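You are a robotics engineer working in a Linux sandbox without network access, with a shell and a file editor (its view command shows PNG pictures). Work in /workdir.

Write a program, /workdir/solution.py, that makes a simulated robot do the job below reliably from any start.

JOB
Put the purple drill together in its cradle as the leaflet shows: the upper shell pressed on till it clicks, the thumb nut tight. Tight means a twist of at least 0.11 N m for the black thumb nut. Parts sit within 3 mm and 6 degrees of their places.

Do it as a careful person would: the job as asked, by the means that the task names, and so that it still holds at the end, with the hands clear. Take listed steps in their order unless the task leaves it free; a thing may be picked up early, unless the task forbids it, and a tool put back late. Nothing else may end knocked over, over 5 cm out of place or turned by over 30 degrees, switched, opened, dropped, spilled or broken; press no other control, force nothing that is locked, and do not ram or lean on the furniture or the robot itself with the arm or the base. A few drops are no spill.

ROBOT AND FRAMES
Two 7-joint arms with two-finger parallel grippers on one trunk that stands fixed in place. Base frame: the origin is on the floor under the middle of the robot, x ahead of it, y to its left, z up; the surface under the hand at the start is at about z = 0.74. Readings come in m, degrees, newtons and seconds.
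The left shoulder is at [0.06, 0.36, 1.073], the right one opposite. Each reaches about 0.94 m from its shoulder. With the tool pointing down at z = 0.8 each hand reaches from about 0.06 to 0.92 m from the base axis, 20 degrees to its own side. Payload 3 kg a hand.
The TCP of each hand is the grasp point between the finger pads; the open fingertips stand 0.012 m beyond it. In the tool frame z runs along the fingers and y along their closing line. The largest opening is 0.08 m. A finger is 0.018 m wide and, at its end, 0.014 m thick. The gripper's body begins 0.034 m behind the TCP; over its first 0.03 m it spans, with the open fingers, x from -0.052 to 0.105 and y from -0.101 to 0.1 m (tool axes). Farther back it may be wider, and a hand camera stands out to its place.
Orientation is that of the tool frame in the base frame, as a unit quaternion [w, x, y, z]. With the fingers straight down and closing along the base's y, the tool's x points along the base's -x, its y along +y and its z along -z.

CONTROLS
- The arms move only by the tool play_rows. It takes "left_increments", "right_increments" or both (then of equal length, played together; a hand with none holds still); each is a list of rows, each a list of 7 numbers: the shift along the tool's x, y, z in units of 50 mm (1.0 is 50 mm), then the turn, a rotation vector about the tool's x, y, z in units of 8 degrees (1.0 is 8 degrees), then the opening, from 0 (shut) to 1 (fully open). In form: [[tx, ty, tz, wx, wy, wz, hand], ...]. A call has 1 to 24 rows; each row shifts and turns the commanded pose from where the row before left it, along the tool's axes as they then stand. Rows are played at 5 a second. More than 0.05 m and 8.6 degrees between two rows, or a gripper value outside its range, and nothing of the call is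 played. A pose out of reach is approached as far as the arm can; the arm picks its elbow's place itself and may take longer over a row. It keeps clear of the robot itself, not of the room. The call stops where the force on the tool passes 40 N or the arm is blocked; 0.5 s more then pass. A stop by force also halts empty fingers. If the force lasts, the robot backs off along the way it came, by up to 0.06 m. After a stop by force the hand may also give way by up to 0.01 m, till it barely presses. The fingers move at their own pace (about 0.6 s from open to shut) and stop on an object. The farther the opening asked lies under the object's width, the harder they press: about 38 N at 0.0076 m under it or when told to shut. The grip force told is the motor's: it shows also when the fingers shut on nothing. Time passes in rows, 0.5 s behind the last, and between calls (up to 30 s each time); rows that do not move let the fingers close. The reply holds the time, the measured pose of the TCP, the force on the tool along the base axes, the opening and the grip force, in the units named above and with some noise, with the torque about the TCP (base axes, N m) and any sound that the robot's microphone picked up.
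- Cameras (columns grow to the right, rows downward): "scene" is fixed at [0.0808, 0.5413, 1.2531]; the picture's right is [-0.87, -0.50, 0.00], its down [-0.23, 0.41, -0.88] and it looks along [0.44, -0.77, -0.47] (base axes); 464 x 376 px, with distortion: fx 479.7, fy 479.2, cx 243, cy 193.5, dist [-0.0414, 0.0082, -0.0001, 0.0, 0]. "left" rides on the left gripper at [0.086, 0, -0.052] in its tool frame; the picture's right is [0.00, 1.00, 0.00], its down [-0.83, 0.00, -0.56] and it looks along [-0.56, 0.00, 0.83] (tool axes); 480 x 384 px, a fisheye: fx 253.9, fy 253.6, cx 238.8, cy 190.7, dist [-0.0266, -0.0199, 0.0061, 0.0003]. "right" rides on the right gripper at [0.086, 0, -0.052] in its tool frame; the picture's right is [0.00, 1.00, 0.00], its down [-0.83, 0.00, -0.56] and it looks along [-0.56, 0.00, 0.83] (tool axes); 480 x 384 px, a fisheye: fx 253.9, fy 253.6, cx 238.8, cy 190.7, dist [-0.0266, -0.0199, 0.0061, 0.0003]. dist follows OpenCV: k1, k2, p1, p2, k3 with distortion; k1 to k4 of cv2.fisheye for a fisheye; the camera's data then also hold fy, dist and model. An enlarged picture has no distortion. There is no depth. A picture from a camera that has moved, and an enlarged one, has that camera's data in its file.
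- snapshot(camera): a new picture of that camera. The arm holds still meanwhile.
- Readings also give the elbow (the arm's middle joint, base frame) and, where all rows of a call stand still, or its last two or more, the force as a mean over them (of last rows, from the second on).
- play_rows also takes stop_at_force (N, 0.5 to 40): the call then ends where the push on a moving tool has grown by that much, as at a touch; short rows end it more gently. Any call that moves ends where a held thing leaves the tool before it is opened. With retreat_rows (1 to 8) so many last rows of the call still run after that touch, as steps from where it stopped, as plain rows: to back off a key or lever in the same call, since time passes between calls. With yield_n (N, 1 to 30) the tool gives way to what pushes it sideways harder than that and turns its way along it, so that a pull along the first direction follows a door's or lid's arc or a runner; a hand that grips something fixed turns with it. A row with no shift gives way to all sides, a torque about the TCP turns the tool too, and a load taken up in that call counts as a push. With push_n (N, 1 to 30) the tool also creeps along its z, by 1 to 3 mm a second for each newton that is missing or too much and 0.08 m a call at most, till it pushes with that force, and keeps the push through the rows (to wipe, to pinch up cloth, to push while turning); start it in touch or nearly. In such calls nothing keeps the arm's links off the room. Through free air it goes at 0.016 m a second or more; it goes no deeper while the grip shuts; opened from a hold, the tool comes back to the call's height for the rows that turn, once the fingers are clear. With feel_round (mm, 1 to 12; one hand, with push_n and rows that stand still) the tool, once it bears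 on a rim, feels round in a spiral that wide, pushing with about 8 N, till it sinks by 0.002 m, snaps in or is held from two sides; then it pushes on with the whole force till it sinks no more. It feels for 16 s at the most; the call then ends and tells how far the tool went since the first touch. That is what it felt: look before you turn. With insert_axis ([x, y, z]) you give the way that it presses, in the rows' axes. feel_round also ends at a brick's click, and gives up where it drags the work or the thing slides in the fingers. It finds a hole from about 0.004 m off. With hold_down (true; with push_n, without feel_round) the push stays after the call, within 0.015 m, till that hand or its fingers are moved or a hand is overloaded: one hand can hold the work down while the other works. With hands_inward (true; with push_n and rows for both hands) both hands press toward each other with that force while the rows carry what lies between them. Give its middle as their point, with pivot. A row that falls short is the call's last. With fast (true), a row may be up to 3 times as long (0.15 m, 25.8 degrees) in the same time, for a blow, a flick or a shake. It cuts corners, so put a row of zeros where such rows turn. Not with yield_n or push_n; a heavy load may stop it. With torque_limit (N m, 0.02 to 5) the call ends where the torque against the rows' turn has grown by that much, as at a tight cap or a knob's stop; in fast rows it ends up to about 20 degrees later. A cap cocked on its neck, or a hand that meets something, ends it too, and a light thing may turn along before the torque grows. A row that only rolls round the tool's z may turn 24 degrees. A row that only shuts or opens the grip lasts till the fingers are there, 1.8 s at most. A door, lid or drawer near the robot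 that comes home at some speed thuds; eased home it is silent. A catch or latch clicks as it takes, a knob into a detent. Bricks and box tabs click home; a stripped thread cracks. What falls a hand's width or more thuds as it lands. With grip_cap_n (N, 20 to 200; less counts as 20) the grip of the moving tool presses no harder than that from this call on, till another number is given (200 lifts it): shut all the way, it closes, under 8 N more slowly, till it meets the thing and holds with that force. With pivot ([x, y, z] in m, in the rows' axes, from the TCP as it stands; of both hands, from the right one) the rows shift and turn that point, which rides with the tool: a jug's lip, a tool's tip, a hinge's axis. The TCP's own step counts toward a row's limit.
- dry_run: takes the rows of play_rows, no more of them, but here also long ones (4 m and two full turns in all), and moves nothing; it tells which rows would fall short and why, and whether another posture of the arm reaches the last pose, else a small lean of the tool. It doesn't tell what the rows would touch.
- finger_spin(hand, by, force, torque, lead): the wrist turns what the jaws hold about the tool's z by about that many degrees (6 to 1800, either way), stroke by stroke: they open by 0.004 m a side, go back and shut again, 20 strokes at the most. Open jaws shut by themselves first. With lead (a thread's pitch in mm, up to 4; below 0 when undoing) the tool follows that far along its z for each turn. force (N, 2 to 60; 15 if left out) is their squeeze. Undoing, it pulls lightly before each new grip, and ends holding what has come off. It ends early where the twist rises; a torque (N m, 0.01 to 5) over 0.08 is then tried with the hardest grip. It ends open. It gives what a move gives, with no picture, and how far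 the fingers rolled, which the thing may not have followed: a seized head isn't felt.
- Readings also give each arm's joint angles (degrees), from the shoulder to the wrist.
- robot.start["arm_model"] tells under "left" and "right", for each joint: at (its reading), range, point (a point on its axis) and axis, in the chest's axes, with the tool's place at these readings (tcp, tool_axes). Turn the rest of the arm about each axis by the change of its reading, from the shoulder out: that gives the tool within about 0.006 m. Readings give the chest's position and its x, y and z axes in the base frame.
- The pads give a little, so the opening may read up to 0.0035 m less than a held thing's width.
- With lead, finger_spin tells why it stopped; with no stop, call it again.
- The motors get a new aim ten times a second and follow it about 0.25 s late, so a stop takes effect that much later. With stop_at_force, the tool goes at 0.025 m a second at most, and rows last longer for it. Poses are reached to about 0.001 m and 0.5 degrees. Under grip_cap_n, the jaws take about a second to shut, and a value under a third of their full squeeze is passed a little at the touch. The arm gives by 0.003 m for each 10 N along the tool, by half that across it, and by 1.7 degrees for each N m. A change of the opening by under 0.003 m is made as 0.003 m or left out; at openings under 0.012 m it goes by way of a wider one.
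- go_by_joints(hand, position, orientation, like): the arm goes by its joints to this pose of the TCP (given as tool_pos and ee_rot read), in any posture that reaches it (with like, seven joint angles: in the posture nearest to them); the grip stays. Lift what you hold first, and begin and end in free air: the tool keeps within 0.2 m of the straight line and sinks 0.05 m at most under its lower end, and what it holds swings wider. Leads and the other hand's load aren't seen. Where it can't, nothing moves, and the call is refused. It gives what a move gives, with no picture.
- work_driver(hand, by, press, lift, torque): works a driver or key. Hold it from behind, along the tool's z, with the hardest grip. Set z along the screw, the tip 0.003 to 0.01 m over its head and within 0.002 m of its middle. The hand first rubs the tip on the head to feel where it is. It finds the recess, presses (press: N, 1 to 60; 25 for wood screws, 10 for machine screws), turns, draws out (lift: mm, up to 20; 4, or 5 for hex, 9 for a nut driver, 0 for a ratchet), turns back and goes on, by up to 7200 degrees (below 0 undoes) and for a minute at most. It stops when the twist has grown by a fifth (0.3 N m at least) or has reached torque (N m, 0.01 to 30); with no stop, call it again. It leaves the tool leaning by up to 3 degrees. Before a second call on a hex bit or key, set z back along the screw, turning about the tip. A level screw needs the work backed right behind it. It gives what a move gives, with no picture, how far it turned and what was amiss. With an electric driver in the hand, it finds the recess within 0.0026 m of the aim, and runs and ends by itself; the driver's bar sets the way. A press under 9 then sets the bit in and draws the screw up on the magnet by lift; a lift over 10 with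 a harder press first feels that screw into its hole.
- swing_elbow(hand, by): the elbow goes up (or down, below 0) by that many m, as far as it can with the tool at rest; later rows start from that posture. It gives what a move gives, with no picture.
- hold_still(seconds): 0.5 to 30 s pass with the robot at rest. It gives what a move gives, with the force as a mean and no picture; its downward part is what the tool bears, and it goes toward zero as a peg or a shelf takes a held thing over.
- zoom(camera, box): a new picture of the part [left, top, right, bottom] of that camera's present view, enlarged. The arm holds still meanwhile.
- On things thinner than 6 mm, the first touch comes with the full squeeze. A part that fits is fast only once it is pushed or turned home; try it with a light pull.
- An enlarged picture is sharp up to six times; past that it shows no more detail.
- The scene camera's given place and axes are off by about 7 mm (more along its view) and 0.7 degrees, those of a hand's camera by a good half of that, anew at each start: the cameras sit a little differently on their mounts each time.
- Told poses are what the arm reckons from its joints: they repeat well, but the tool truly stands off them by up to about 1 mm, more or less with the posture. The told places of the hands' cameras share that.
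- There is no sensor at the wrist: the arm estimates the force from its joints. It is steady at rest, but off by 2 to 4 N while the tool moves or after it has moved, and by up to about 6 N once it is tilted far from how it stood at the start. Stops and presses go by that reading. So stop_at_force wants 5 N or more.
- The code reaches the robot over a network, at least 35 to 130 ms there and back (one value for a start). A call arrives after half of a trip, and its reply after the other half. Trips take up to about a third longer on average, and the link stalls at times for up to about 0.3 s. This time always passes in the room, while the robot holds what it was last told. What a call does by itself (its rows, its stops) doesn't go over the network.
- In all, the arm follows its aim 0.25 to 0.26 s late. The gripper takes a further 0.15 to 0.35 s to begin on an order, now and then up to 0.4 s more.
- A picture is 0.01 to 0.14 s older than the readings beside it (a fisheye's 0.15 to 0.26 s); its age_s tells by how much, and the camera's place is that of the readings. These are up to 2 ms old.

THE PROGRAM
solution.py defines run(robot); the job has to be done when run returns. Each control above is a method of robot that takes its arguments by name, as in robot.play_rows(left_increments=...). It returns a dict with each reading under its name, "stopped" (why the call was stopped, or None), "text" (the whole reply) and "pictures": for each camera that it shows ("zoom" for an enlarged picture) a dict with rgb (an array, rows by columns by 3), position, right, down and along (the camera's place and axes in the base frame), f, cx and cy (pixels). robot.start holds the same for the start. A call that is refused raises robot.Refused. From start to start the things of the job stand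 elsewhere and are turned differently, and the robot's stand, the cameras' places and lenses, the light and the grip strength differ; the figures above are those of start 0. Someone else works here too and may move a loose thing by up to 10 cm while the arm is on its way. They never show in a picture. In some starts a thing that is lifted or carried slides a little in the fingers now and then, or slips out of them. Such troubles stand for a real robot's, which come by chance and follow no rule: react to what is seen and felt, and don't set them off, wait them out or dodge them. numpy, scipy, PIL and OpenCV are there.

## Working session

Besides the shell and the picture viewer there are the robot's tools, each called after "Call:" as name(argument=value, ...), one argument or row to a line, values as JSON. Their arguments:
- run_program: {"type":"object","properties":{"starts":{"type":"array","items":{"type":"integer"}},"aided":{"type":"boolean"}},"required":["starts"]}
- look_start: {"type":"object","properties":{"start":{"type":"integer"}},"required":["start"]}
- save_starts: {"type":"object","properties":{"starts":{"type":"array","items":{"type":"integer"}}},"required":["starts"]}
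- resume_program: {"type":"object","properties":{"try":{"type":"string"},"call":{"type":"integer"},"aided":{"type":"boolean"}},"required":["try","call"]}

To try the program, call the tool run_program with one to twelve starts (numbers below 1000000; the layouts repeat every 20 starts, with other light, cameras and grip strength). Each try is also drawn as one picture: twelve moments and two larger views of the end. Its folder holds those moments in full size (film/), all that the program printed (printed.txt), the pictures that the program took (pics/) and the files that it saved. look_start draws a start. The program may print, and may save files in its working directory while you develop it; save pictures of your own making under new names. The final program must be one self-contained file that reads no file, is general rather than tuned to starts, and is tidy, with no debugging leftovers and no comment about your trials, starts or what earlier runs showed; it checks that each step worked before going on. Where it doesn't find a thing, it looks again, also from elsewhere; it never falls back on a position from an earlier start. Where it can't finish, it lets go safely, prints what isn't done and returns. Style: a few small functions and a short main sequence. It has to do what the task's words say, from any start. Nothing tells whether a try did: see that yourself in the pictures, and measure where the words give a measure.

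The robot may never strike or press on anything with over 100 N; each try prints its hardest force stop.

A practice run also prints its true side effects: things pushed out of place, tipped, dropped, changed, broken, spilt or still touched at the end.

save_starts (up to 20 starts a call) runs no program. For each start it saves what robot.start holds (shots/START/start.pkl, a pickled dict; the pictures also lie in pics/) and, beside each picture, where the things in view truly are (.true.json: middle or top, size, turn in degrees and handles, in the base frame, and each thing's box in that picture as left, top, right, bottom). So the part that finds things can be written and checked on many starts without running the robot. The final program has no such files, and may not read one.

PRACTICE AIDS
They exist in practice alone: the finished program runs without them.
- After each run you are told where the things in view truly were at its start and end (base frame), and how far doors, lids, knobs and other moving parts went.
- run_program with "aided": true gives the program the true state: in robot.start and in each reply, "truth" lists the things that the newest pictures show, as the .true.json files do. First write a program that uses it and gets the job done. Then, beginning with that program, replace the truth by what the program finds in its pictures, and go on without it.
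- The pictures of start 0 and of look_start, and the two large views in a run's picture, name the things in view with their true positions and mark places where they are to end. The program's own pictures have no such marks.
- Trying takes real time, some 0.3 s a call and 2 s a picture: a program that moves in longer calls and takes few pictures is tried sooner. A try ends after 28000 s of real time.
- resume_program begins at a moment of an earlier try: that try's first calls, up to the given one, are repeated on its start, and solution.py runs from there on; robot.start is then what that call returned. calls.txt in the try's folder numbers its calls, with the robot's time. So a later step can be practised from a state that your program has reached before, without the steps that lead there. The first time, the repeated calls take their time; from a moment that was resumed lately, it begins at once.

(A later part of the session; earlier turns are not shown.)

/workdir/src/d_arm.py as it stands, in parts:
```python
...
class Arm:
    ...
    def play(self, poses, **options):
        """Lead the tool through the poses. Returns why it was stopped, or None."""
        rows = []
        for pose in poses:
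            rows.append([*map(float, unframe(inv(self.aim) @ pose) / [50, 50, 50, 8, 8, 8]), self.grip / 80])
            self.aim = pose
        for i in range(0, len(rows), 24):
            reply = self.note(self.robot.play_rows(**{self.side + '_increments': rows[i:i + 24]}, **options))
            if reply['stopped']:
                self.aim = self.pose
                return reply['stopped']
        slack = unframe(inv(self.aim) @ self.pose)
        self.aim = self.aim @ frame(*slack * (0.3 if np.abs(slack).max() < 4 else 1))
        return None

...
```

```bash
cd /workdir && cat src/f_job.py src/z_dev.py; cat dev.py; cat mk sm lg2 fm.py pic.py sub.py
```

```text
# ---------------------------------------------------------------- moving a part

def sight(bench, arm, part):
    """Measure the part once more, with the hand already over it."""
    was = part.pose
    view = arm.look(moved(was, part.shape.skin), 22)
    poses = [frame(*shift) @ was for shift in sorted(product(np.arange(-15, 16, 1.5), repeat=2), key=norm)]
    pose, merit = best_fit(part.shape, poses, view, ON_TABLE, bench.solids(part), step=2)
    if merit < 0.3 or apart(was, pose)[0] > 5:
        raise Mishap(f'the {part.name} is not where it was')
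    part.pose = pose


def reach_for(arm, tool, approach):
    """Bring the fingers in gently from a little way off."""
    arm.settle(approach)
    if arm.move(tool, step=5, stop_at_force=9) and arm.move(tool, step=3, stop_at_force=9):
        raise Mishap('the fingers met something on their way in')
    arm.settle(tool)


def take(bench, part, plan):
    """Grip the part as planned, measure how it sits in the fingers, and lift it."""
    arm = plan.arm
    arm.grip = min(80, plan.opening)
    bench.travel(arm, part.pose @ plan.grip @ frame(z=-45))
    sight(bench, arm, part)
    reach_for(arm, part.pose @ plan.grip, part.pose @ plan.grip @ frame(z=-30))
    arm.load, arm.held = part, inv(plan.grip)
    arm.set_grip(0)
    view = arm.look(moved(part.pose, part.shape.skin))
    arm.width = arm.opening
    if abs(arm.opening + 1 - plan.width) > (3 if plan.square else 5):
        let_go(arm, plan.opening)
        raise Mishap(f'the fingers did not close on the {part.name}')
    others, tilt = bench.solids(part), 0.3 if plan.square else 5
    part.pose = fit(part.shape, view.tool @ arm.held, [view], (1.5, 1.5, 0.3, tilt, tilt, 2), others, 1.2)[0]
    arm.held = inv(view.tool) @ part.pose
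    arm.seemed = inv(view.tool) @ fit(part.shape, part.pose, [view], IN_HAND, others, 0.5, axes=view.tool)[0]
    arm.go([raised(arm.aim, 45)])
    check_hold(arm)


def check_hold(arm):
    if abs(arm.opening - arm.width) > 3:
        raise Mishap(f'the {arm.load.name} slipped out of the fingers')


def measure_hold(bench, arm):
    """See whether the load has slid in the fingers, and note where it now sits. Returns whether it has."""
    shape, others = arm.load.shape, bench.solids(arm.load)
    view = arm.look(moved(arm.pose @ arm.held, shape.skin), 24)
    check_hold(arm)
    slides = [frame()] + [frame(x, 0, z + 7, ry=ry) @ frame(z=-7)
                          for x, z, ry in product(range(-7, 8), range(-4, 9), range(-21, 22, 3))]
    poses = [view.tool @ slide @ arm.seemed for slide in slides]
    seems = best_fit(shape, poses, view, IN_HAND, others, axes=view.tool)[0]
    if seen_shift(shape, poses[0], seems, view, others) < 0.8:
        return False
    seems = inv(view.tool) @ seems
    arm.held, arm.seemed = seems @ inv(arm.seemed) @ arm.held, seems
    return True


def let_go(arm, opening):
    """Open the fingers this far and draw them back."""
    arm.set_grip(opening)
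    arm.rest()
    arm.load = None
    arm.go([arm.aim @ frame(z=-20), raised(arm.aim @ frame(z=-20), 30)])


def set_down(bench, part, plan):
    arm = plan.arm
    bench.travel(arm, raised(plan.goal, 30) @ inv(arm.held))
    measure_hold(bench, arm)
    arm.go([raised(plan.goal, 10) @ inv(arm.held)])
    arm.move(raised(plan.goal, 0.3) @ inv(arm.held), step=3, stop_at_force=8)
    check_hold(arm)
    let_go(arm, plan.width + RELEASE)
    part.pose, part.upset = plan.goal, not bench.stands(part, plan.goal)


def nudge(bench, part, plan):
    """Push the part over the mat with the shut fingers."""
    arm, start, end = plan.arm, part.pose @ plan.grip, plan.goal @ plan.grip
    way = (end - start)[:3, 3] / apart(start, end)[0]
    arm.grip = 0
    bench.travel(arm, raised(start, 30))
    reach_for(arm, start, raised(start, 25))
    arm.move(frame(*3 * way) @ end, step=5, stop_at_force=11)
    arm.go([frame(*-5 * way) @ arm.aim, frame(*-5 * way) @ raised(arm.aim, 45)])
    part.pose = plan.goal


def recover(bench):
    """Lift the hands clear of the table, and put down what they still hold."""
    for arm in bench.arms:
        arm.rest()
        part, arm.aim, arm.width = arm.load, arm.pose, arm.opening
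        if part:
            part.pose = frame(*(arm.pose @ arm.held)[:2, 3]) @ bench.upright(part.shape)
            arm.load = part if arm.opening > 2 else None
        arm.move(raised(arm.aim, max(0, bench.table + 130 - arm.aim[2, 3])))
        if arm.load:
            set_down(bench, part, setting_aside(bench, Plan(0, arm, inv(arm.held), arm.opening + 1), part))


# ---------------------------------------------------------------- seating a part

def sight_seat(bench, arm, plan):
    """The part's goal, corrected by what the camera sees of the lower shell from here."""
    part = arm.load
    view = arm.look(ring(*plan.goal[:2, 3], arm.shell[2, 3], 55))
    others = [*bench.solids(part, shell=False), *part.shape.at(view.tool @ arm.held)]
    shell = fit(LOWER_SHELL, arm.shell, [view], (0.7, 0.7, 0.3, 0.05, 0.05, 0.2), others, 0.8)[0]
    return shell @ inv(arm.shell) @ plan.goal


def allow_for_slide(bench, part, plan):
    """The plan, made good for the way in which the part now sits in the fingers."""
    if measure_hold(bench, plan.arm):
        plan = leaving(bench, replace(plan, grip=inv(plan.arm.held)), plan.goal, part.drop + 1, bench.points(part))
        if plan.cost == np.inf:
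            raise Mishap(f'the {part.name} has slid too far in the fingers')
    return plan


def lower(bench, part, plan, goal):
    """Lower the load into its seat. Where it meets a rim, try again a little to the side."""
    arm = plan.arm
    for x, y in [(0, 0), (0, 0), *ring(0, 0, 0, 0.9)[:-1:10, :2], *ring(0, 0, 0, 1.7)[:-1:5, :2]]:
        there, lift = frame(x, y) @ goal, max(plan.lift, part.proud)
        arm.settle(raised(there, part.entry + 2) @ inv(arm.held), moved(arm.held, part.shape.corners), 0.3)
        arm.move(raised(there, lift) @ inv(arm.held), step=2, stop_at_force=11 if part.shape is NUT else 7)
        check_hold(arm)
        height = (arm.pose @ arm.held - goal)[2, 3]
        if height < lift + 3:
            return
        arm.go([raised(arm.aim, part.entry + 4 - height)])
        plan = allow_for_slide(bench, part, plan)
    raise Mishap(f'the {part.name} did not go in')


def inspect(bench, arm, part):
    """Measure the part where it should now sit."""
    seat = arm.shell @ frame(*part.seat)
    view = arm.look(moved(seat, part.shape.skin), 16)
    poses = [raised(seat, z) @ frame(rx=rx, ry=ry)
             for z, rx, ry in product(range(14), *[(0, -5, 5, -10, 10, -15, 15)] * 2)]
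    part.pose, merit = best_fit(part.shape, poses, view, (0.7, 0.7, 3, 3, 3, 1.5), bench.solids(part))
    if merit < 0.25:
        raise Mishap(f'the {part.name} is not seen in its seat')


def sits(part, shell, proud):
    """Whether the part lies in its seat, or no higher over it than proud."""
    offs = [unframe(inv(shell @ frame(*part.seat)) @ part.pose @ same) for same in part.likenesses()]
    return any(norm(off[:2]) < 2.5 and off[2] < proud + 2 and norm(off[3:5]) < 5 and abs(off[5]) < 8 for off in offs)


def upright_tool(bench, point, opening):
    """The arm and the upright tool pose that best suit this point of the lower shell's frame."""
    points, boxes = bench.points(), hand_boxes(opening)
    choices = [(arm, tool_pose(moved(arm.shell, point), yaw)) for arm in bench.arms for yaw in range(0, 360, 15)]
    return min(choices, key=lambda choice: strain(bench, *choice) + 0.05 * choice[0].wrist_yaw(choice[1])[1]
               + 2 * choice[0].sign - min(5, bench.room(raised(choice[1], 2), boxes, points)))


def press(bench, point, force):
    """Press down with the shut fingers on this point of the lower shell's frame. Returns the arm that did it."""
    arm, tool = upright_tool(bench, np.add(point, (0, 0, 12)), 0)
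    arm.grip = 0
    bench.travel(arm, raised(tool, 25))
    arm.go([raised(tool, 5)])
    arm.move(raised(tool, -6 - 0.4 * force), step=1.2, stop_at_force=force)
    arm.go([raised(tool, 40)])
    return arm


def put_in(bench, part, plan):
    """Carry the load to its seat and see that it is down in it; if it is not, give it a light push."""
    arm = plan.arm
    bench.travel(arm, raised(plan.goal, part.entry + 12) @ inv(arm.held))
    plan = allow_for_slide(bench, part, plan)
    lower(bench, part, plan, sight_seat(bench, arm, plan))
    part.pose = plan.goal
    let_go(arm, plan.width + RELEASE)
    inspect(bench, arm, part)
    if not sits(part, arm.shell, part.proud) and not part.proud:
        points = moved(inv(arm.shell) @ part.pose, part.shape.skin)
        arm = press(bench, points[points[:, 2] > points[:, 2].max() - 2].mean(0), 9)
        inspect(bench, arm, part)
    if not sits(part, arm.shell, part.proud):
        raise Mishap(f'the {part.name} is not down in its seat')


def place(bench, part):
    """Get the part into its seat, first moving it or others aside where that is needed."""
    for _ in range(20):
        mover = next((other for other in bench.parts if other.upset), None) or in_the_way(bench) or part
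        was_upset = mover.upset
        bench.locate(mover)
        if mover is part and sits(part, bench.shell, part.proud):
            break
        if was_upset and not mover.upset:
            continue
        mover.upset = True
        plan = choose(bench, mover, seat=mover is part)
        mover.tried_grips += ((plan.arm, plan.grip),)
        if plan.action == 'push':
            nudge(bench, mover, plan)
            continue
        take(bench, mover, plan)
        if plan.action == 'seat':
            put_in(bench, part, plan)
            break
        set_down(bench, mover, plan)
    else:
        raise Mishap(f'the {part.name} could not be got ready to go in')
    part.pose, part.upset, part.seated = bench.shell @ frame(*part.seat), False, True


# ---------------------------------------------------------------- closing the drill

def press_shut(bench, shell):
    """Press on the upper shell till it clicks, and see that it is down."""
    for point, force in product(((-5, 15, 22), (-18, -30, 22), (-10, 62, 28)), (30, 37)):
        arm = press(bench, point, force)
        inspect(bench, arm, shell)
        if any(ear.heard_click for ear in bench.arms) and sits(shell, arm.shell, 0):
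            return
    raise Mishap('the upper shell did not click')


def tighten(bench, nut):
    """Spin the nut down its stud till it is tight."""
    arm, tool = upright_tool(bench, np.add(nut.seat, (0, 0, 11)), 34)
    arm.grip, tight = 34, False
    bench.travel(arm, raised(tool, 30))
    for torque in [0.18] * 6 + [0.14] * 2:
        inspect(bench, arm, nut)
        height = (nut.pose - arm.shell)[2, 3] - nut.seat[2]
        if tight and height < 2.5:
            return arm.go([raised(arm.aim, 40)])
        arm.settle(raised(tool, max(0, height - 1)))
        arm.note(bench.robot.finger_spin(hand=arm.side, by=900, force=15, torque=torque, lead=0.8))
        arm.aim, tight = arm.pose, 'torque asked' in (arm.reply['stopped'] or '')
    raise Mishap('the thumb nut did not get tight')


def withdraw(bench):
    recover(bench)
    for arm in bench.arms:
        bench.park(arm)


def attempt(bench, step, *parts):
    """Do the step, getting clear and starting it again after each mishap. Returns whether it was done."""
    for mishaps in range(8):
        try:
            if mishaps:
                recover(bench)
            step(bench, *parts)
            return True
        except (Mishap, bench.robot.Refused) as mishap:
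            print('Mishap:', mishap)
    return False


def run(robot):
    bench = Bench(robot)
    *inner, shell, holder, nut = bench.parts
    steps = [('find the cradle and the parts', Bench.explore),
             *[(f'put in the {part.name}', place, part) for part in inner],
             ('put on the upper shell', place, shell), ('press it shut', press_shut, shell),
             ('put on the bit holder', place, holder), ('put on the thumb nut', place, nut), ('tighten it', tighten, nut)]
    try:
        while steps and attempt(bench, *steps[0][1:]):
            steps.pop(0)
    finally:
        attempt(bench, withdraw)
        print('Not done: ' + ', '.join(step[0] for step in steps) if steps else 'The drill is together.')


# ======== development wrapper (not part of the final program)
import time as _t, pickle as _pk, functools as _ft, traceback as _tb
_L=open('log.txt','w'); _S=dict(n=0,truth={},depth=0,bench=None,t0=_t.time(),k=0)
np.set_printoptions(precision=1,suppress=True,linewidth=200)
def _log(*a): print('  '*_S['depth']+' '.join(str(x) for x in a),file=_L,flush=True)
_KEY={'gearbox':('drill gearbox',(0,0,0)),'motor':('drill motor',(0,0,0)),'trigger switch':('trigger switch',(14,0,0)),'direction slider':('direction slider',(0,0,0)),'speed board':('speed control board',(0,0,0)),'work light':('work light',(5,0,0)),'contact block':('contact block',(0,-7.5,0)),'upper shell':('upper drill shell',(0,0,14.5)),'bit holder':('bit holder',(0,0,0)),'thumb nut':('black thumb nut',(0,0,0))}
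def _p(pose): return None if pose is None else unframe(pose)
def _tr(part,pose):
    k,o=_KEY[part.name]; t=_S['truth'].get(k)
    if t is None or pose is None: return ''
    return f"err {moved(pose,np.array(o,float))-1000*np.array(t['centre'])} yaw {(np.degrees(np.arctan2(pose[1,0],pose[0,0]))-t['yaw']+180)%360-180:.1f} tilt {t['tilt']}"
class _Rb:
    def __init__(s,r): s.r=r; s.start=r.start; s.Refused=r.Refused
    def __getattr__(s,name):
        f=getattr(s.r,name)
        def g(**k):
            _S['n']+=1; rep=f(**k)
            if rep.get('truth'):
                tr=rep['truth']; tr=tr['things'] if isinstance(tr,dict) else tr
                _S['truth'].update({t['name']:t for t in tr})
            o={a:b for a,b in k.items() if 'increments' not in a and a not in('seconds','camera','box','insert_axis') and name!='swing_elbow'}
            extra=[l for l in rep['text'].split('\n') if any(w in l.lower() for w in('heard',))]
            if rep['stopped'] or (o and name!='dry_run') or extra:
                sd='left' if 'left_increments' in k or k.get('hand')=='left' else 'right'
                _log(f"#{_S['n']}",name,o,'STOP:',rep['stopped'] and rep['stopped'].split('): ')[-1][:70],'F',rep.get(sd+'_wrist_force'),'pos',rep.get(sd+'_tool_pos'),'op',rep.get(sd+'_opening'),extra)
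                if 'feel_round' in k or name=='finger_spin': _log('    TEXT',' | '.join(l for l in rep['text'].split('\n') if not l.startswith(('left_','right_','chest','clock')))[:600])
            return rep
        return g
def _wrap(name,after=None,owner=None):
    f=getattr(owner,name) if owner else globals()[name]
    def g(*a,**k):
        if not after: _log(f"#{_S['n']} [{_t.time()-_S['t0']:.0f}s]",name,*[x.name for x in a if isinstance(x,Part)]); _S['depth']+=1
        try: r=f(*a,**k)
        except Mishap as e:
            if not after: _log('!!',type(e).__name__,e)
            raise
        finally:
            if not after: _S['depth']-=1
        if after: after(r,*a,**k)
        return r
    setattr(owner,name,g) if owner else globals().__setitem__(name,g)
def _overlay(view,shape,poses):
    im=np.clip(view.image,0,255).astype(np.uint8)[:,:,::-1].copy()
    for p,c in zip(poses,[(255,255,0),(0,0,255)]):
        P,_=shape.edges_from(moved(inv(p),view.pose[:3,3]))
        for u in np.round(view.pixels(moved(p,P))).astype(int):
            if (u>=0).all() and u[0]<im.shape[1] and u[1]<im.shape[0]: im[u[1],u[0]]=c
    return im
def _fit(r,shape,pose,views,slack,*a,**k):
    _S.setdefault('fits',[]).append(r); _S['view']=views[-1]
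    if slack is ON_TABLE or slack is ANY_HEIGHT or _S.get('quiet'): return
    nm=[n for n,v in globals().items() if v is shape][0]; _S['k']+=1
    _log(f"#{_S['n']} fit{_S['k']}",nm,'moved',unframe(inv(pose)@r[0]),f'merit {r[1]:.2f}')
    cv2.imwrite(f"fit{_S['k']:03d}.jpg",_overlay(views[-1],shape,[r[0]]),[1,92])
def _search(r,shape,*a,**k):
    nm=[n for n,v in globals().items() if v is shape][0]
    _log(f"#{_S['n']} search",nm,[(round(float(m),2),_p(p)[[0,1,5]]) for m,p in r[:3]])
def _desc(p):
    z=p.grip[:3,:3].T@[0,0,-1]
    return f'{p.arm.side} cost {p.cost:.0f} pitch {np.degrees(np.arcsin(z[0])):.0f} roll {np.degrees(np.arcsin(z[1])):.0f} w {p.width:.0f} open {p.opening or 0:.0f} lift {p.lift} {p.action} goal {_p(p.goal)}'
def _quiet(name,owner):
    f=getattr(owner,name)
    def g(*a,**k):
        _S['quiet']=True
        try: return f(*a,**k)
        finally: _S['quiet']=False
    setattr(owner,name,g)
_wrap('fit',_fit); _wrap('search',_search); _quiet('calibrate',Bench)
_wrap('spot',lambda r,b,part,*a,**k:_log('spot',part.name,_p(r),_tr(part,r)),Bench)
_wrap('calibrate',lambda r,b,arm:_log('cal',arm.side,np.round(unframe(arm.camera_error),2).tolist(),np.round(unframe(arm.shell),2).tolist()),Bench)
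_wrap('choose',lambda r,*a,**k:_log('plan',_desc(r)))
_wrap('settle',lambda r,arm,goal,*a,**k:_log(f"#{_S['n']} settle",unframe(inv(goal)@arm.pose)),Arm)
_wrap('take',lambda r,b,part,plan:_log('held vs plan',unframe(plan.grip@plan.arm.held),'opening',plan.arm.opening,_tr(part,part.pose)))
def _insp(b,arm,part):
    _S['quiet']=True; _S['fits']=[]
    try: _in(b,arm,part)
    finally:
        _S['quiet']=False
        F=_S['fits']; _S['k']+=1; v=_S['view']; seat=arm.shell@frame(*part.seat)
        _log(f"#{_S['n']} inspect{_S['k']}",part.name,unframe(inv(seat)@part.pose),round(float(max(f[1] for f in F)),2),'' if sits(part,arm.shell,part.proud) else 'NOTSIT',_tr(part,part.pose))
        cv2.imwrite(f"fit{_S['k']:03d}.jpg",_overlay(v,part.shape,[part.pose]),[1,92])
_in=inspect; inspect=_insp
_wrap('raise_elbow',lambda r,arm:r or _log('FLIPPED',arm.reply[arm.side+'_joint angles']),Arm)
_wrap('lower',lambda r,b,part,plan,goal:_log('lowered',unframe(inv(goal)@plan.arm.pose@plan.arm.held),'lift',plan.lift))
for _n in 'place take put_in set_down nudge let_go recover press press_shut tighten withdraw'.split(): _wrap(_n)
_wrap('locate',None,Bench); _wrap('unwind',None,Arm)
_mh=measure_hold
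def measure_hold(b,arm):
    was=arm.seemed; _S['quiet']=True; _S['fits']=[]
    try: r=_mh(b,arm)
    finally: _S['quiet']=False
    F=_S['fits']; _S['k']+=1; v=_S['view']; best=max(F,key=lambda f:f[1]+0.02*(f is F[0]))
    _log(f"#{_S['n']} hold{_S['k']}",'SLID' if r else 'same',unframe(inv(v.tool)@best[0]@inv(was)),arm.load.name,'shift',round(float(seen_shift(arm.load.shape,v.tool@was,best[0],v,b.solids(arm.load))),2),[round(float(f[1]),2) for f in F],'op',round(arm.opening,1))
    cv2.imwrite(f"fit{_S['k']:03d}.jpg",_overlay(v,arm.load.shape,[v.tool@arm.seemed]),[1,92]); return r
_sg=sight
def sight(b,arm,part):
    was=part.pose; _S['quiet']=True; _S['fits']=[]
    try: _sg(b,arm,part)
    finally:
        _S['quiet']=False; F=_S['fits']; _S['k']+=1; best=max(F,key=lambda f:f[1]+0.02*(f is F[0]))
        _log(f"#{_S['n']} sight{_S['k']}",unframe(inv(was)@best[0]),[round(float(f[1]),2) for f in F],_tr(part,best[0]))
        cv2.imwrite(f"fit{_S['k']:03d}.jpg",_overlay(_S['view'],part.shape,[best[0]]),[1,92])
_rg=recognise
def recognise(shape,rests,charts,others,guesses=()):
    _S['quiet']=True; _S['fits']=[]
    try: r=_rg(shape,rests,charts,others,guesses)
    finally: _S['quiet']=False
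    _S['k']+=1; m=[f[1] for f in _S['fits'] if f[0] is r]
    _log(f"#{_S['n']} recognise{_S['k']}",_p(r),np.round(m,2).tolist())
    ims=[cv2.resize(_overlay(c.view,shape,[] if r is None else [r]),(400,400)) for c in charts]
    cv2.imwrite(f"fit{_S['k']:03d}.jpg",np.hstack(ims),[1,92]); return r
_wrap('identify',lambda r,b,part,*a:_log('FOUND' if r else 'not here',part.name,_p(part.pose),'tilt',part.pose is not None and round(tilt_of(part.pose)),'upset',part.upset,_tr(part,part.pose)),Bench)
_wrap('find',None,Bench)
def _save(r,b,*a):
    st=dict(n=_S['n'],b={k:v for k,v in vars(b).items() if k not in('robot','arms','parts')},parts=[{k:v for k,v in vars(p).items() if k not in ('shape','grips','seat','entry','drop','turns','name','tried_grips')} for p in b.parts],
            arms=[{k:v for k,v in vars(a).items() if k not in('robot','reply','load')} for a in b.arms])
    _pk.dump(st,open(f"state{_S['n']:04d}.pkl",'wb')); _log('CHECKPOINT',_S['n'])
_wrap('place',_save); _wrap('explore',_save,Bench)
def _restore(robot,path):
    st=_pk.load(open(path,'rb')); b=Bench.__new__(Bench); vars(b).update(st['b']); b.robot=robot; b.parts=drill_parts(); b.arms=[]
    for p,v in zip(b.parts,st['parts']): vars(p).update(v)
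    for v in st['arms']:
        a=Arm.__new__(Arm); vars(a).update(v); a.robot=robot; a.load=None; b.arms.append(a)
    _S['n']=st['n']; return b
_run=run
def run(robot):
    try: (globals().get('_resume') or _run)(_Rb(robot))
    except Exception: _log(_tb.format_exc()); print(_tb.format_exc()[-600:])
    _log('END',_S['n'],f"{_t.time()-_S['t0']:.0f}s")
import glob,pickle,cv2,numpy as np,time
from mont import mont
for f in sorted(glob.glob('/workdir/src/[a-e]_*.py')): exec(compile(open(f).read(),f,'exec'))
class FakeArm:
    blinds=Arm.blinds
    def __init__(s,side='right'):
        s.side=side; s.camera_error=np.eye(4); s.opening=80; s.mat=None
        M=np.eye(4); a=np.array([-.562,0,.827]); a/=norm(a); r=np.array([0,1.,0]); M[:3,:3]=np.array([r,np.cross(a,r),a]).T; M[:3,3]=86.3,0,-52; s.mount=M
NAMES={'drill gearbox':(GEARBOX,(0,0,22)),'drill motor':(MOTOR,(0,0,18)),'trigger switch':(TRIGGER,(-14,0,12)),'direction slider':(SLIDER_IN_STAND,(0,0,29)),'speed control board':(BOARD,(0,0,11)),'work light':(LIGHT,(-5,0,10)),'contact block':(CONTACTS,(0,7.5,11)),'upper drill shell':(UPPER_SHELL,(0,0,0)),'bit holder':(HOLDER,(0,0,6)),'black thumb nut':(NUT,(0,0,9)),'lower drill shell':(LOWER_SHELL,(0,0,38)),'slider stand':(STAND,(0,0,29))}
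def tpose(t):
    sh,o=NAMES[t['name']]
    return frame(1000*t['centre'][0],1000*t['centre'][1],740,rz=t['yaw'])@frame(*o)
def overlay(view,items,scale=1):
    im=np.clip(view.image,0,255).astype(np.uint8)[:,:,::-1].copy()
    if scale!=1: im=cv2.resize(im,None,fx=scale,fy=scale,interpolation=cv2.INTER_CUBIC)
    for sh,p in items:
        P,_=sh.edges_from(moved(inv(p),view.pose[:3,3]))
        for u in (view.pixels(moved(p,P))+.5)*scale-.5:
            u=np.round(u).astype(int)
            if (u>=0).all() and u[0]<im.shape[1] and u[1]<im.shape[0]: im[u[1],u[0]]=(255,255,0)
    return im
def survey(s,D=[]):
    if not D: D.append(pickle.load(open('/workdir/tmp/survey.pkl','rb')))
    out,T=D[0][s]; A={k:FakeArm(k) for k in('left','right')}
    if s==13: T['lower drill shell']=dict(name='lower drill shell',centre=[.621,-.103,.79],yaw=-90)
    return [View(A[k],p) for k,p,xy in out],{k:tpose(t) for k,t in T.items() if k in NAMES}
import json
def picture(f):
    j=json.load(open(f[:-4]+'.json')); j=j.get('camera',j) if isinstance(j.get('camera'),dict) else j
    p=dict(j); p['rgb']=cv2.imread(f)[:,:,::-1]
    if 'f' not in p: p['f']=p['fx']
    return p
def drop(f):
    d=pickle.load(open(f,'rb')); a=FakeArm(d['side']); a.camera_error=d['err']; a.mount=d['mount']; V=[]
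    for x in d['views']:
        v=View.__new__(View); vars(v).update(x); v.image=v.image.astype(np.float32); v.arm=a; v.fingers=a.blinds(v.tool); V.append(v)
    return d,V
#!/bin/bash
cd /workdir; cat src/[a-f]_*.py src/z_dev.py $1 > solution.py; python -c "import ast;ast.parse(open('solution.py').read())"
#!/usr/bin/env python
import sys,glob,re
for d in sorted(glob.glob(f'/workdir/runs/{sys.argv[1]}*'),key=lambda d:int(d.split('start')[1])):
    try: L=open(d+'/log.txt').read().split('\n')
    except OSError: print(d,'no log'); continue
    out=[]; n=0
    for l in L:
        s=l.strip(); m=re.match(r'#(\d+)',s)
        if m: n=m.group(1)
        if s.startswith('!!'):
            t=f'#{n} '+re.sub(r'!! Mishap |stopped in row \d+ \(\w+ hand\): |; the commanded.*','',s)[:90]
            if not out or out[-1]!=t: out.append(t)
        elif s.startswith(('LOST','FLIP','Traceback','END','NOTE','not here')) or 'Error' in s: out.append(s[:120])
        elif s.startswith('FOUND'): out.append(re.sub(r'\[.*?\] ','',s,count=1)[:110])
        elif ' SLID ' in s: out.append(s.split(' [0.')[0].split(' op ')[0] if False else re.sub(r' \[[0-9., ]*\] op.*','',s))
        elif 'NOTSIT' in s: out.append(s[:110])
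        elif s.startswith('plan') and (int(s.split()[3].replace('inf','999'))>60 or ' push ' in s): out.append(f'#{n} '+s.split('goal')[0])
        elif re.search(r"stop_at_force': (7|9|11)} STOP: the force",s): out.append(f'#{n} touch')
    print('==',d.split('/')[-1],' | '.join(out))
#!/bin/bash
# lg2 RUN_start from to : compact log
awk -v a=$2 -v b=$3 '{ if (match($0,/#[0-9]+/)) n=substr($0,RSTART+1,RLENGTH-1)+0; if (n>=a && n<=b) print }' runs/$1/log.txt | grep -v "settle\|search\|let_go\|locate\|STOP: None\| find \|fit[0-9]* .* moved\|held vs\| same \| recover\|\] place\|\] take\|\] set_down\|\] put_in" | sed 's/^ *//; s/  */ /g; s/\[ /[/g; s/-0\. /0 /g; s/ 0\. / 0 /g' | uniq | cut -c1-${4:-190}
import cv2,sys
from mont import mont
run,size,cols=sys.argv[1],int(sys.argv[2]),int(sys.argv[3]); T=[]
for k in sys.argv[4:]:
    r=run
    if ':' in k: r,k=k.split(':'); r=run.split('start')[0]+'start'+r
    i=cv2.imread(f'runs/{r}/fit{int(k):03d}.jpg')
    T+=[i[:,j*400:j*400+400] for j in range(3)] if i.shape[1]==1200 else [i]
mont([cv2.resize(i,(size,size*i.shape[0]//i.shape[1]),interpolation=cv2.INTER_AREA) for i in T],cols,'tmp/m.png')
import glob,sys
def pic(run,call):
    "file of the zoom picture taken at this call of a run folder"
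    d=glob.glob(f'/workdir/runs/{run}')[0]
    calls=[int(l.split()[0]) for l in open(d+'/calls.txt') if l.split()[-1]=='zoom']
    files=sorted(glob.glob(d+'/pics/*_zoom.png'),key=lambda f:int(f.split('/')[-1].split('_')[0]))
    k=max(i for i,c in enumerate(calls) if c<=call)
    return files[k]
if __name__=='__main__':
    from mont import mont
    fs=[pic(sys.argv[1],int(c)) for c in sys.argv[2:]]; print(fs); mont(fs,min(3,len(fs)),'/workdir/tmp/m.png',1)
def sub(f,a,b):
    f='/workdir/src/'+[x for x in __import__('os').listdir('/workdir/src') if x.startswith(f)][0]
    s=open(f).read(); assert s.count(a)==1,(f,a,s.count(a)); open(f,'w').write(s.replace(a,b))
def between(f,a,b,new):
    f='/workdir/src/'+[x for x in __import__('os').listdir('/workdir/src') if x.startswith(f)][0]
    s=open(f).read(); i=s.index(a); j=s.index(b,i) if b else len(s); open(f,'w').write(s[:i]+new+s[j:])
```

```bash
cd /workdir && ls runs | tr '\n' ' '; for d in runs/0[12]*; do [ -f $d/log.txt ] || continue; awk '/put_in upper shell|place upper shell/{on=1} on&&/STOP: the force|lowered/{print FILENAME": "$0} /press_shut|place bit holder/{on=0}' $d/log.txt | sed 's/runs.//; s/.log.txt//; s/  */ /g; s/play_rows//; s/STOP: the force[^F]*F/F/' | cut -c1-150; done | tail -60
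```

```text
002_start0 003_start0 004_start2 005_start2 006_start3 007_start0 008_start0 009_start1 009_start10 009_start11 009_start12 009_start2 009_start3 009_start4 009_start5 009_start6 009_start7 009_start8 009_start9 010_start13 010_start14 010_start15 010_start16 010_start17 010_start18 010_start19 011_start2 012_start0 012_start2 013_start2 014_start2 015_start2 016_start2 017_start2 018_start2 019_start2 020_start2 021_start2 022_start0 022_start1 022_start3 022_start5 023_start2 023_start4 023_start5 023_start6 023_start8 023_start9 024_start1 024_start12 024_start18 024_start19 025_start13 025_start16 025_start2 025_start5 017_start2: lowered [-0.3 0.2 2. 0.1 -0.2 0.2] lift 0
022_start0: lowered [-0.1 0.4 1.8 0.4 -0.1 0. ] lift 0
022_start1: #831  {'stop_at_force': 7} F [-0.7, 0.9, -1.4] pos [0.6507, 0.0609, 0.8023] op 0.0428 []
022_start1: lowered [-0. 0.2 1.3 0.1 -0.2 0.3] lift 0
022_start3: lowered [ 0.4 0.3 1.6 -0. 0.1 0. ] lift 0
025_start13: #877  {'stop_at_force': 7} F [0.6, 0.8, -0.1] pos [0.601, -0.0887, 0.8092] op 0.043 []
025_start13: #883  {'stop_at_force': 7} F [1.5, 1.9, -0.2] pos [0.6008, -0.0882, 0.8043] op 0.043 []
025_start13: #899  {'stop_at_force': 7} F [-0.9, -1.1, -0.6] pos [0.6001, -0.088, 0.8151] op 0.0427 []
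025_start13: #915  {'stop_at_force': 7} F [-1.2, -0.6, 0.2] pos [0.6, -0.0878, 0.8082] op 0.0427 []
025_start13: #926  {'stop_at_force': 7} F [-0.6, -1.0, -0.4] pos [0.5997, -0.0882, 0.8077] op 0.0427 []
025_start13: lowered [ 0.8 -0.2 3.4 -0. -0.1 -0.1] lift 0
025_start16: lowered [-0.1 0.1 2.2 -0.3 0.2 0.3] lift 0
025_start2: lowered [-0.3 0.2 4. 0.1 -0.1 0. ] lift 0
025_start5: #731  {'stop_at_force': 7} F [0.3, 0.8, 2.4] pos [0.6508, 0.0623, 0.834] op 0.0429 []
025_start5: #747  {'stop_at_force': 7} F [1.6, -0.1, 2.7] pos [0.649, 0.0625, 0.8348] op 0.0429 []
025_start5: #763  {'stop_at_force': 7} F [1.2, -0.2, 1.8] pos [0.6493, 0.0612, 0.8073] op 0.0429 []
025_start5: #768  {'stop_at_force': 7} F [0.8, 0.0, 1.5] pos [0.6494, 0.0635, 0.8353] op 0.0429 []
025_start5: #774  {'stop_at_force': 7} F [1.7, 0.9, 1.6] pos [0.6473, 0.0615, 0.8359] op 0.0429 []
025_start5: lowered [ 1.5 -0.1 3.9 0. -0.4 -0.1] lift 0
```

```bash
cd /workdir && ./lg2 025_start5 700 800 170; echo; ./lg2 025_start13 850 945 170; echo; ./lg2 022_start1 805 850 170; ls runs/025_start5 | head -20; cat runs/025_start5/printed.txt | tail -20
```

```text
#702 sight68 [0. -0.1 0.1 0 0 0 ] [0.72, 0.72, 0.72, 0.72, 0.42, 0.69, 0.43] err [-2.5 -1.7 -0.4] yaw 1.1 tilt 0
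#731 play_rows {'stop_at_force': 7} STOP: the force on the tool changed by as much as was asked; the commanded p F [0.3, 0.8, 2.4] pos [0.6508, 0.0623, 0.834] op 0.0429 [
#734 hold73 SLID [1.2 0 0.6 -1.1 -7.5 -0.3] upper shell shift 8.45 [0.31, 0.68, 0.68, 0.67, 0.67, 0.62, 0.68] op 42.9
#747 play_rows {'stop_at_force': 7} STOP: the force on the tool changed by as much as was asked; the commanded p F [1.6, -0.1, 2.7] pos [0.649, 0.0625, 0.8348] op 0.0429 
#750 hold74 SLID [0.3 0 1. -0.6 -7.6 -0.5] upper shell shift 7.31 [0.38, 0.73, 0.73, 0.73, 0.72, 0.73, 0.73] op 42.9
#763 play_rows {'stop_at_force': 7} STOP: the force on the tool changed by as much as was asked; the commanded p F [1.2, -0.2, 1.8] pos [0.6493, 0.0612, 0.8073] op 0.0429
#766 hold75 SLID [-0.5 0 -0.4 0 3.9 -0.3] upper shell shift 3.7 [0.5, 0.71, 0.72, 0.66, 0.71, 0.72, 0.72] op 42.9
#768 play_rows {'stop_at_force': 7} STOP: the force on the tool changed by as much as was asked; the commanded p F [0.8, 0.0, 1.5] pos [0.6494, 0.0635, 0.8353] op 0.0429 
#771 hold76 SLID [0.7 0 1.1 0 -7.7 -0.1] upper shell shift 7.06 [0.5, 0.75, 0.75, 0.74, 0.75, 0.75, 0.75] op 42.9
#774 play_rows {'stop_at_force': 7} STOP: the force on the tool changed by as much as was asked; the commanded p F [1.7, 0.9, 1.6] pos [0.6473, 0.0615, 0.8359] op 0.0429 
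#777 hold77 SLID [0.2 0 1.4 -0.1 -7.2 -0.1] upper shell shift 6.14 [0.43, 0.78, 0.78, 0.78, 0.78, 0.78, 0.78] op 42.9
lowered [1.5 -0.1 3.9 0 -0.4 -0.1] lift 0
#785 inspect78 upper shell [0.1 -0.5 1.9 0.2 0.7 0.9] 0.72 err [-0.6 0.3 0.6] yaw -0.5 tilt 0
CHECKPOINT 785
#785 [1007s] press_shut upper shell
#785 [1007s] press
#793 play_rows {'stop_at_force': 30} STOP: the force on the tool changed by as much as was asked; the commanded p F [-1.9, 0.7, 4.5] pos [0.6858, 0.053, 0.8138] op 0.0 ['
#796 inspect79 upper shell [-0.6 0.3 1.3 0.4 -0.1 0.3] 0.78 err [-0.3 0.1 0.7] yaw -0.9 tilt 0

#877 play_rows {'stop_at_force': 7} STOP: the force on the tool changed by as much as was asked; the commanded p F [0.6, 0.8, -0.1] pos [0.601, -0.0887, 0.8092] op 0.043 
#880 hold87 SLID [-0.2 0 -0.1 0.1 1.2 0.1] upper shell shift 1.37 [0.53, 0.64, 0.63, 0.48, 0.59, 0.46, 0.64] op 43.0
#883 play_rows {'stop_at_force': 7} STOP: the force on the tool changed by as much as was asked; the commanded p F [1.5, 1.9, -0.2] pos [0.6008, -0.0882, 0.8043] op 0.043
#886 hold88 SLID [2.3 0 1.6 -0.8 -8. -0.3] upper shell shift 10.16 [0.3, 0.65, 0.5, 0.64, 0.65, 0.58, 0.56] op 43.0
#899 play_rows {'stop_at_force': 7} STOP: the force on the tool changed by as much as was asked; the commanded p F [-0.9, -1.1, -0.6] pos [0.6001, -0.088, 0.8151] op 0.04
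#902 hold89 SLID [-0.6 -0.3 0.2 -0.2 0.2 -0.4] upper shell shift 0.88 [0.69, 0.66, 0.66, 0.64, 0.64, 0.48, 0.66] op 42.7
#915 play_rows {'stop_at_force': 7} STOP: the force on the tool changed by as much as was asked; the commanded p F [-1.2, -0.6, 0.2] pos [0.6, -0.0878, 0.8082] op 0.0427 
#918 hold90 SLID [-0.5 -0.1 -0.5 -0.1 3.4 0 ] upper shell shift 3.56 [0.49, 0.68, 0.68, 0.62, 0.65, 0.68, 0.55] op 42.7
#926 play_rows {'stop_at_force': 7} STOP: the force on the tool changed by as much as was asked; the commanded p F [-0.6, -1.0, -0.4] pos [0.5997, -0.0882, 0.8077] op 0.0
#929 hold91 SLID [-0.5 0 -0.6 -0.1 3.7 0.1] upper shell shift 4.1 [0.46, 0.65, 0.68, 0.63, 0.64, 0.65, 0.5] op 42.7
lowered [0.8 -0.2 3.4 0 -0.1 -0.1] lift 0
#939 inspect92 upper shell [0.4 -0.2 2. 0.1 0 -0.2] 0.68 err [-0.2 -0.7 -0.4] yaw -0.1 tilt 0
CHECKPOINT 939
#939 [1143s] press_shut upper shell
#939 [1143s] press
#944 play_rows {'stop_at_force': 30} STOP: the force on the tool changed by as much as was asked; the commanded p F [-1.5, -0.8, 4.2] pos [0.6363, -0.0982, 0.8138] op 0.0

#831 play_rows {'stop_at_force': 7} STOP: the force on the tool changed by as much as was asked; the commanded p F [-0.7, 0.9, -1.4] pos [0.6507, 0.0609, 0.8023] op 0.042
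#834 hold40 SLID [-0.3 0 0.6 0.1 3.3 0 ] [0.68, 0.69, 0.68, 0.68, 0.69, 0.68, 0.69] op 42.8
lowered [0 0.2 1.3 0.1 -0.2 0.3] lift 0
calls.txt
film
film.png
fit001.jpg
fit002.jpg
fit003.jpg
fit004.jpg
fit005.jpg
fit006.jpg
fit007.jpg
fit008.jpg
fit009.jpg
fit010.jpg
fit011.jpg
fit012.jpg
fit013.jpg
fit014.jpg
fit015.jpg
fit016.jpg
fit017.jpg
Mishap: the right arm was stopped: stopped in row 1 (right hand): the held thing left the tool; the commanded pose is now the measured one
Mishap: test drop
Mishap: test drop
Mishap: the upper shell slipped out of the fingers
Mishap: test drop
Mishap: the fingers did not close on the bit holder
Mishap: there is no way to grip the bit holder
Mishap: the bit holder is not where it was
Mishap: the bit holder is not where it was
Mishap: the bit holder is not where it was
Mishap: the bit holder is not where it was
Mishap: the fingers did not close on the bit holder
Not done: put on the bit holder, put on the thumb nut, tighten it
```

```bash
cd /workdir && ls start0 start0/pics shots | head -40; python -c "
import json;j=json.load(open('shots/0/pics/000_scene.true.json')) if __import__('os').path.exists('shots/0/pics/000_scene.true.json') else None
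print(json.dumps(j)[:3000])"
```

```text
shots:
0
1
10
11
12
13
14
15
16
17
18
19
2
3
4
5
6
7
8
9

start0:
pics

start0/pics:
000_left.json
000_left.png
000_right.json
000_right.png
000_scene.json
000_scene.png
{"time_s": 0.0, "things": [{"name": "drill motor", "centre": [0.779, -0.099, 0.758], "size": [0.072, 0.036, 0.036], "yaw": -78.0, "tilt": 0, "foot_top_z": [0.74, 0.776], "box": [100, 185, 131, 214]}, {"name": "drill gearbox", "centre": [0.661, -0.386, 0.762], "size": [0.137, 0.044, 0.044], "yaw": -62.0, "tilt": 0, "foot_top_z": [0.74, 0.784], "box": [222, 145, 242, 181]}, {"name": "trigger switch", "centre": [0.763, -0.22, 0.752], "size": [0.056, 0.032, 0.024], "yaw": 87.0, "tilt": 0, "foot_top_z": [0.74, 0.764], "box": [148, 171, 171, 188]}, {"name": "speed control board", "centre": [0.425, -0.602, 0.751], "size": [0.022, 0.04, 0.022], "yaw": 86.0, "tilt": 0, "foot_top_z": [0.74, 0.762], "box": [345, 147, 362, 159]}, {"name": "contact block", "centre": [0.445, -0.104, 0.751], "size": [0.038, 0.035, 0.022], "yaw": 74.0, "tilt": 0, "foot_top_z": [0.74, 0.762], "box": [243, 235, 268, 258]}, {"name": "work light", "centre": [0.526, -0.388, 0.75], "size": [0.026, 0.018, 0.02], "yaw": -23.0, "tilt": 0, "foot_top_z": [0.74, 0.76], "box": [277, 171, 289, 182]}, {"name": "direction slider", "centre": [0.455, -0.269, 0.769], "size": [0.024, 0.009, 0.054], "yaw": -62.0, "tilt": 0, "foot_top_z": [0.742, 0.796], "box": [286, 185, 291, 202]}, {"name": "bit holder", "centre": [0.714, -0.571, 0.746], "size": [0.064, 0.018, 0.012], "yaw": -68.0, "tilt": 0, "foot_top_z": [0.74, 0.752], "box": [247, 132, 256, 145]}, {"name": "upper drill shell", "centre": [0.579, 0.066, 0.755], "size": [0.138, 0.197, 0.029], "yaw": 44.0, "tilt": 0, "foot_top_z": [0.74, 0.769], "box": [93, 234, 184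, 324]}, {"name": "black thumb nut", "centre": [0.473, -0.439, 0.749], "size": [0.023, 0.022, 0.018], "yaw": 154.0, "tilt": 0, "foot_top_z": [0.74, 0.758], "box": [306, 168, 317, 178]}, {"name": "slider stand", "centre": [0.455, -0.269, 0.752], "size": [0.05, 0.04, 0.024], "yaw": -62.0, "tilt": 0, "foot_top_z": [0.74, 0.764], "box": [278, 193, 299, 216]}, {"name": "battery cell", "centre": [0.538, 0.243, 0.766], "size": [0.022, 0.022, 0.043], "yaw": 90.0, "tilt": 0, "foot_top_z": [0.745, 0.788], "box": [60, 324, 82, 353]}, {"name": "battery cell", "centre": [0.592, 0.243, 0.766], "size": [0.022, 0.022, 0.043], "yaw": 90.0, "tilt": 0, "foot_top_z": [0.745, 0.788], "box": [34, 310, 56, 338]}, {"name": "lower drill shell", "centre": [0.621, -0.153, 0.79], "size": [0.138, 0.197, 0.075], "yaw": -90.0, "tilt": 0, "foot_top_z": [0.752, 0.827], "box": [134, 175, 243, 229]}, {"name": "battery cell", "centre": [0.538, 0.297, 0.766], "size": [0.022, 0.022, 0.043], "yaw": 90.0, "tilt": 180, "foot_top_z": [0.745, 0.788], "box": [27, 349, 51, 380]}, {"name": "cell stand", "centre": [0.565, 0.27, 0.748], "size": [0.1, 0.1, 0.017], "yaw": -90.0, "tilt": 0, "foot_top_z": [0.74, 0.757], "box": [0, 318, 98, 393]}]}
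```

```bash
cd /workdir && grep -n "upper shell" runs/025_start5/log.txt | cut -c1-150 | sed -n 1,30p; grep -n "locate upper shell" -A3 runs/025_start13/log.txt | cut -c1-200 | head -20
```

```text
7:spot upper shell [680.8 254.5 739.8  -0.    0.   10.7] err [-0.2  0.5 -0.7] yaw -0.3 tilt 0
287:#638 [867s] place upper shell
288:  #638 [868s] locate upper shell
290:    spot upper shell [680.  254.  739.9  -0.    0.   10.5] err [-1.  -0.  -0.6] yaw -0.5 tilt 0
292:  #646 [876s] take upper shell
299:    !! Mishap the upper shell slipped out of the fingers
300:  !! Mishap the upper shell slipped out of the fingers
303:#672 [890s] place upper shell
304:  #672 [890s] locate upper shell
305:    #672 [890s] find upper shell
309:      FOUND upper shell [678.3 252.4 739.8   0.    0.   12.1] tilt 0 upset False err [-2.7 -1.6 -0.7] yaw 1.1 tilt 0
310:  #691 [917s] locate upper shell
312:    spot upper shell [678.4 252.4 739.9  -0.    0.   12.2] err [-2.6 -1.6 -0.6] yaw 1.2 tilt 0
314:  #697 [924s] take upper shell
322:  #711 [934s] put_in upper shell
323:    #716 hold71 same [ 0.1 -0.  -0.1 -0.2  0.1  0. ] upper shell shift 0.16 [0.65, 0.65, 0.65, 0.65, 0.49, 0.65, 0.64] op 42.9
327:    #734 hold73 SLID [ 1.2 -0.   0.6 -1.1 -7.5 -0.3] upper shell shift 8.45 [0.31, 0.68, 0.68, 0.67, 0.67, 0.62, 0.68] op 42.9
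330:    #750 hold74 SLID [ 0.3  0.   1.  -0.6 -7.6 -0.5] upper shell shift 7.31 [0.38, 0.73, 0.73, 0.73, 0.72, 0.73, 0.73] op 42.9
333:    #766 hold75 SLID [-0.5 -0.  -0.4  0.   3.9 -0.3] upper shell shift 3.7 [0.5, 0.71, 0.72, 0.66, 0.71, 0.72, 0.72] op 42.9
336:    #771 hold76 SLID [ 0.7 -0.   1.1 -0.  -7.7 -0.1] upper shell shift 7.06 [0.5, 0.75, 0.75, 0.74, 0.75, 0.75, 0.75] op 42.9
339:    #777 hold77 SLID [ 0.2  0.   1.4 -0.1 -7.2 -0.1] upper shell shift 6.14 [0.43, 0.78, 0.78, 0.78, 0.78, 0.78, 0.78] op 42.9
344:    #785 inspect78 upper shell [ 0.1 -0.5  1.9  0.2  0.7  0.9] 0.72  err [-0.6  0.3  0.6] yaw -0.5 tilt 0
346:#785 [1007s] press_shut upper shell
349:  #796 inspect79 upper shell [-0.6  0.3  1.3  0.4 -0.1  0.3] 0.78  err [-0.3  0.1  0.7] yaw -0.9 tilt 0
358:  #837 [1037s] locate upper shell
359-    #842 search UPPER_SHELL [(0.49, array([531.7,  78.3, -93.1])), (0.22, array([531.1,  81.5, -89.4]))]
360-    spot upper shell [531.7  78.3 739.2  -0.    0.  -93.1] err [ 0.7 -0.7 -1.3] yaw -1.1 tilt 0
361-  plan right cost 1 pitch 0 roll 0 w 44 open 56 lift 0 seat goal [ 621.  -103.3  778.1    0.1    0.   -89.9]
```

```bash
cd /workdir && python pic.py 025_start5 644 696 702 && python -c "
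import cv2; i=cv2.imread('tmp/m.png'); print(i.shape)"
```

```text
['/workdir/runs/025_start5/pics/690_zoom.png', '/workdir/runs/025_start5/pics/745_zoom.png', '/workdir/runs/025_start5/pics/756_zoom.png']
(480, 1440, 3)
```

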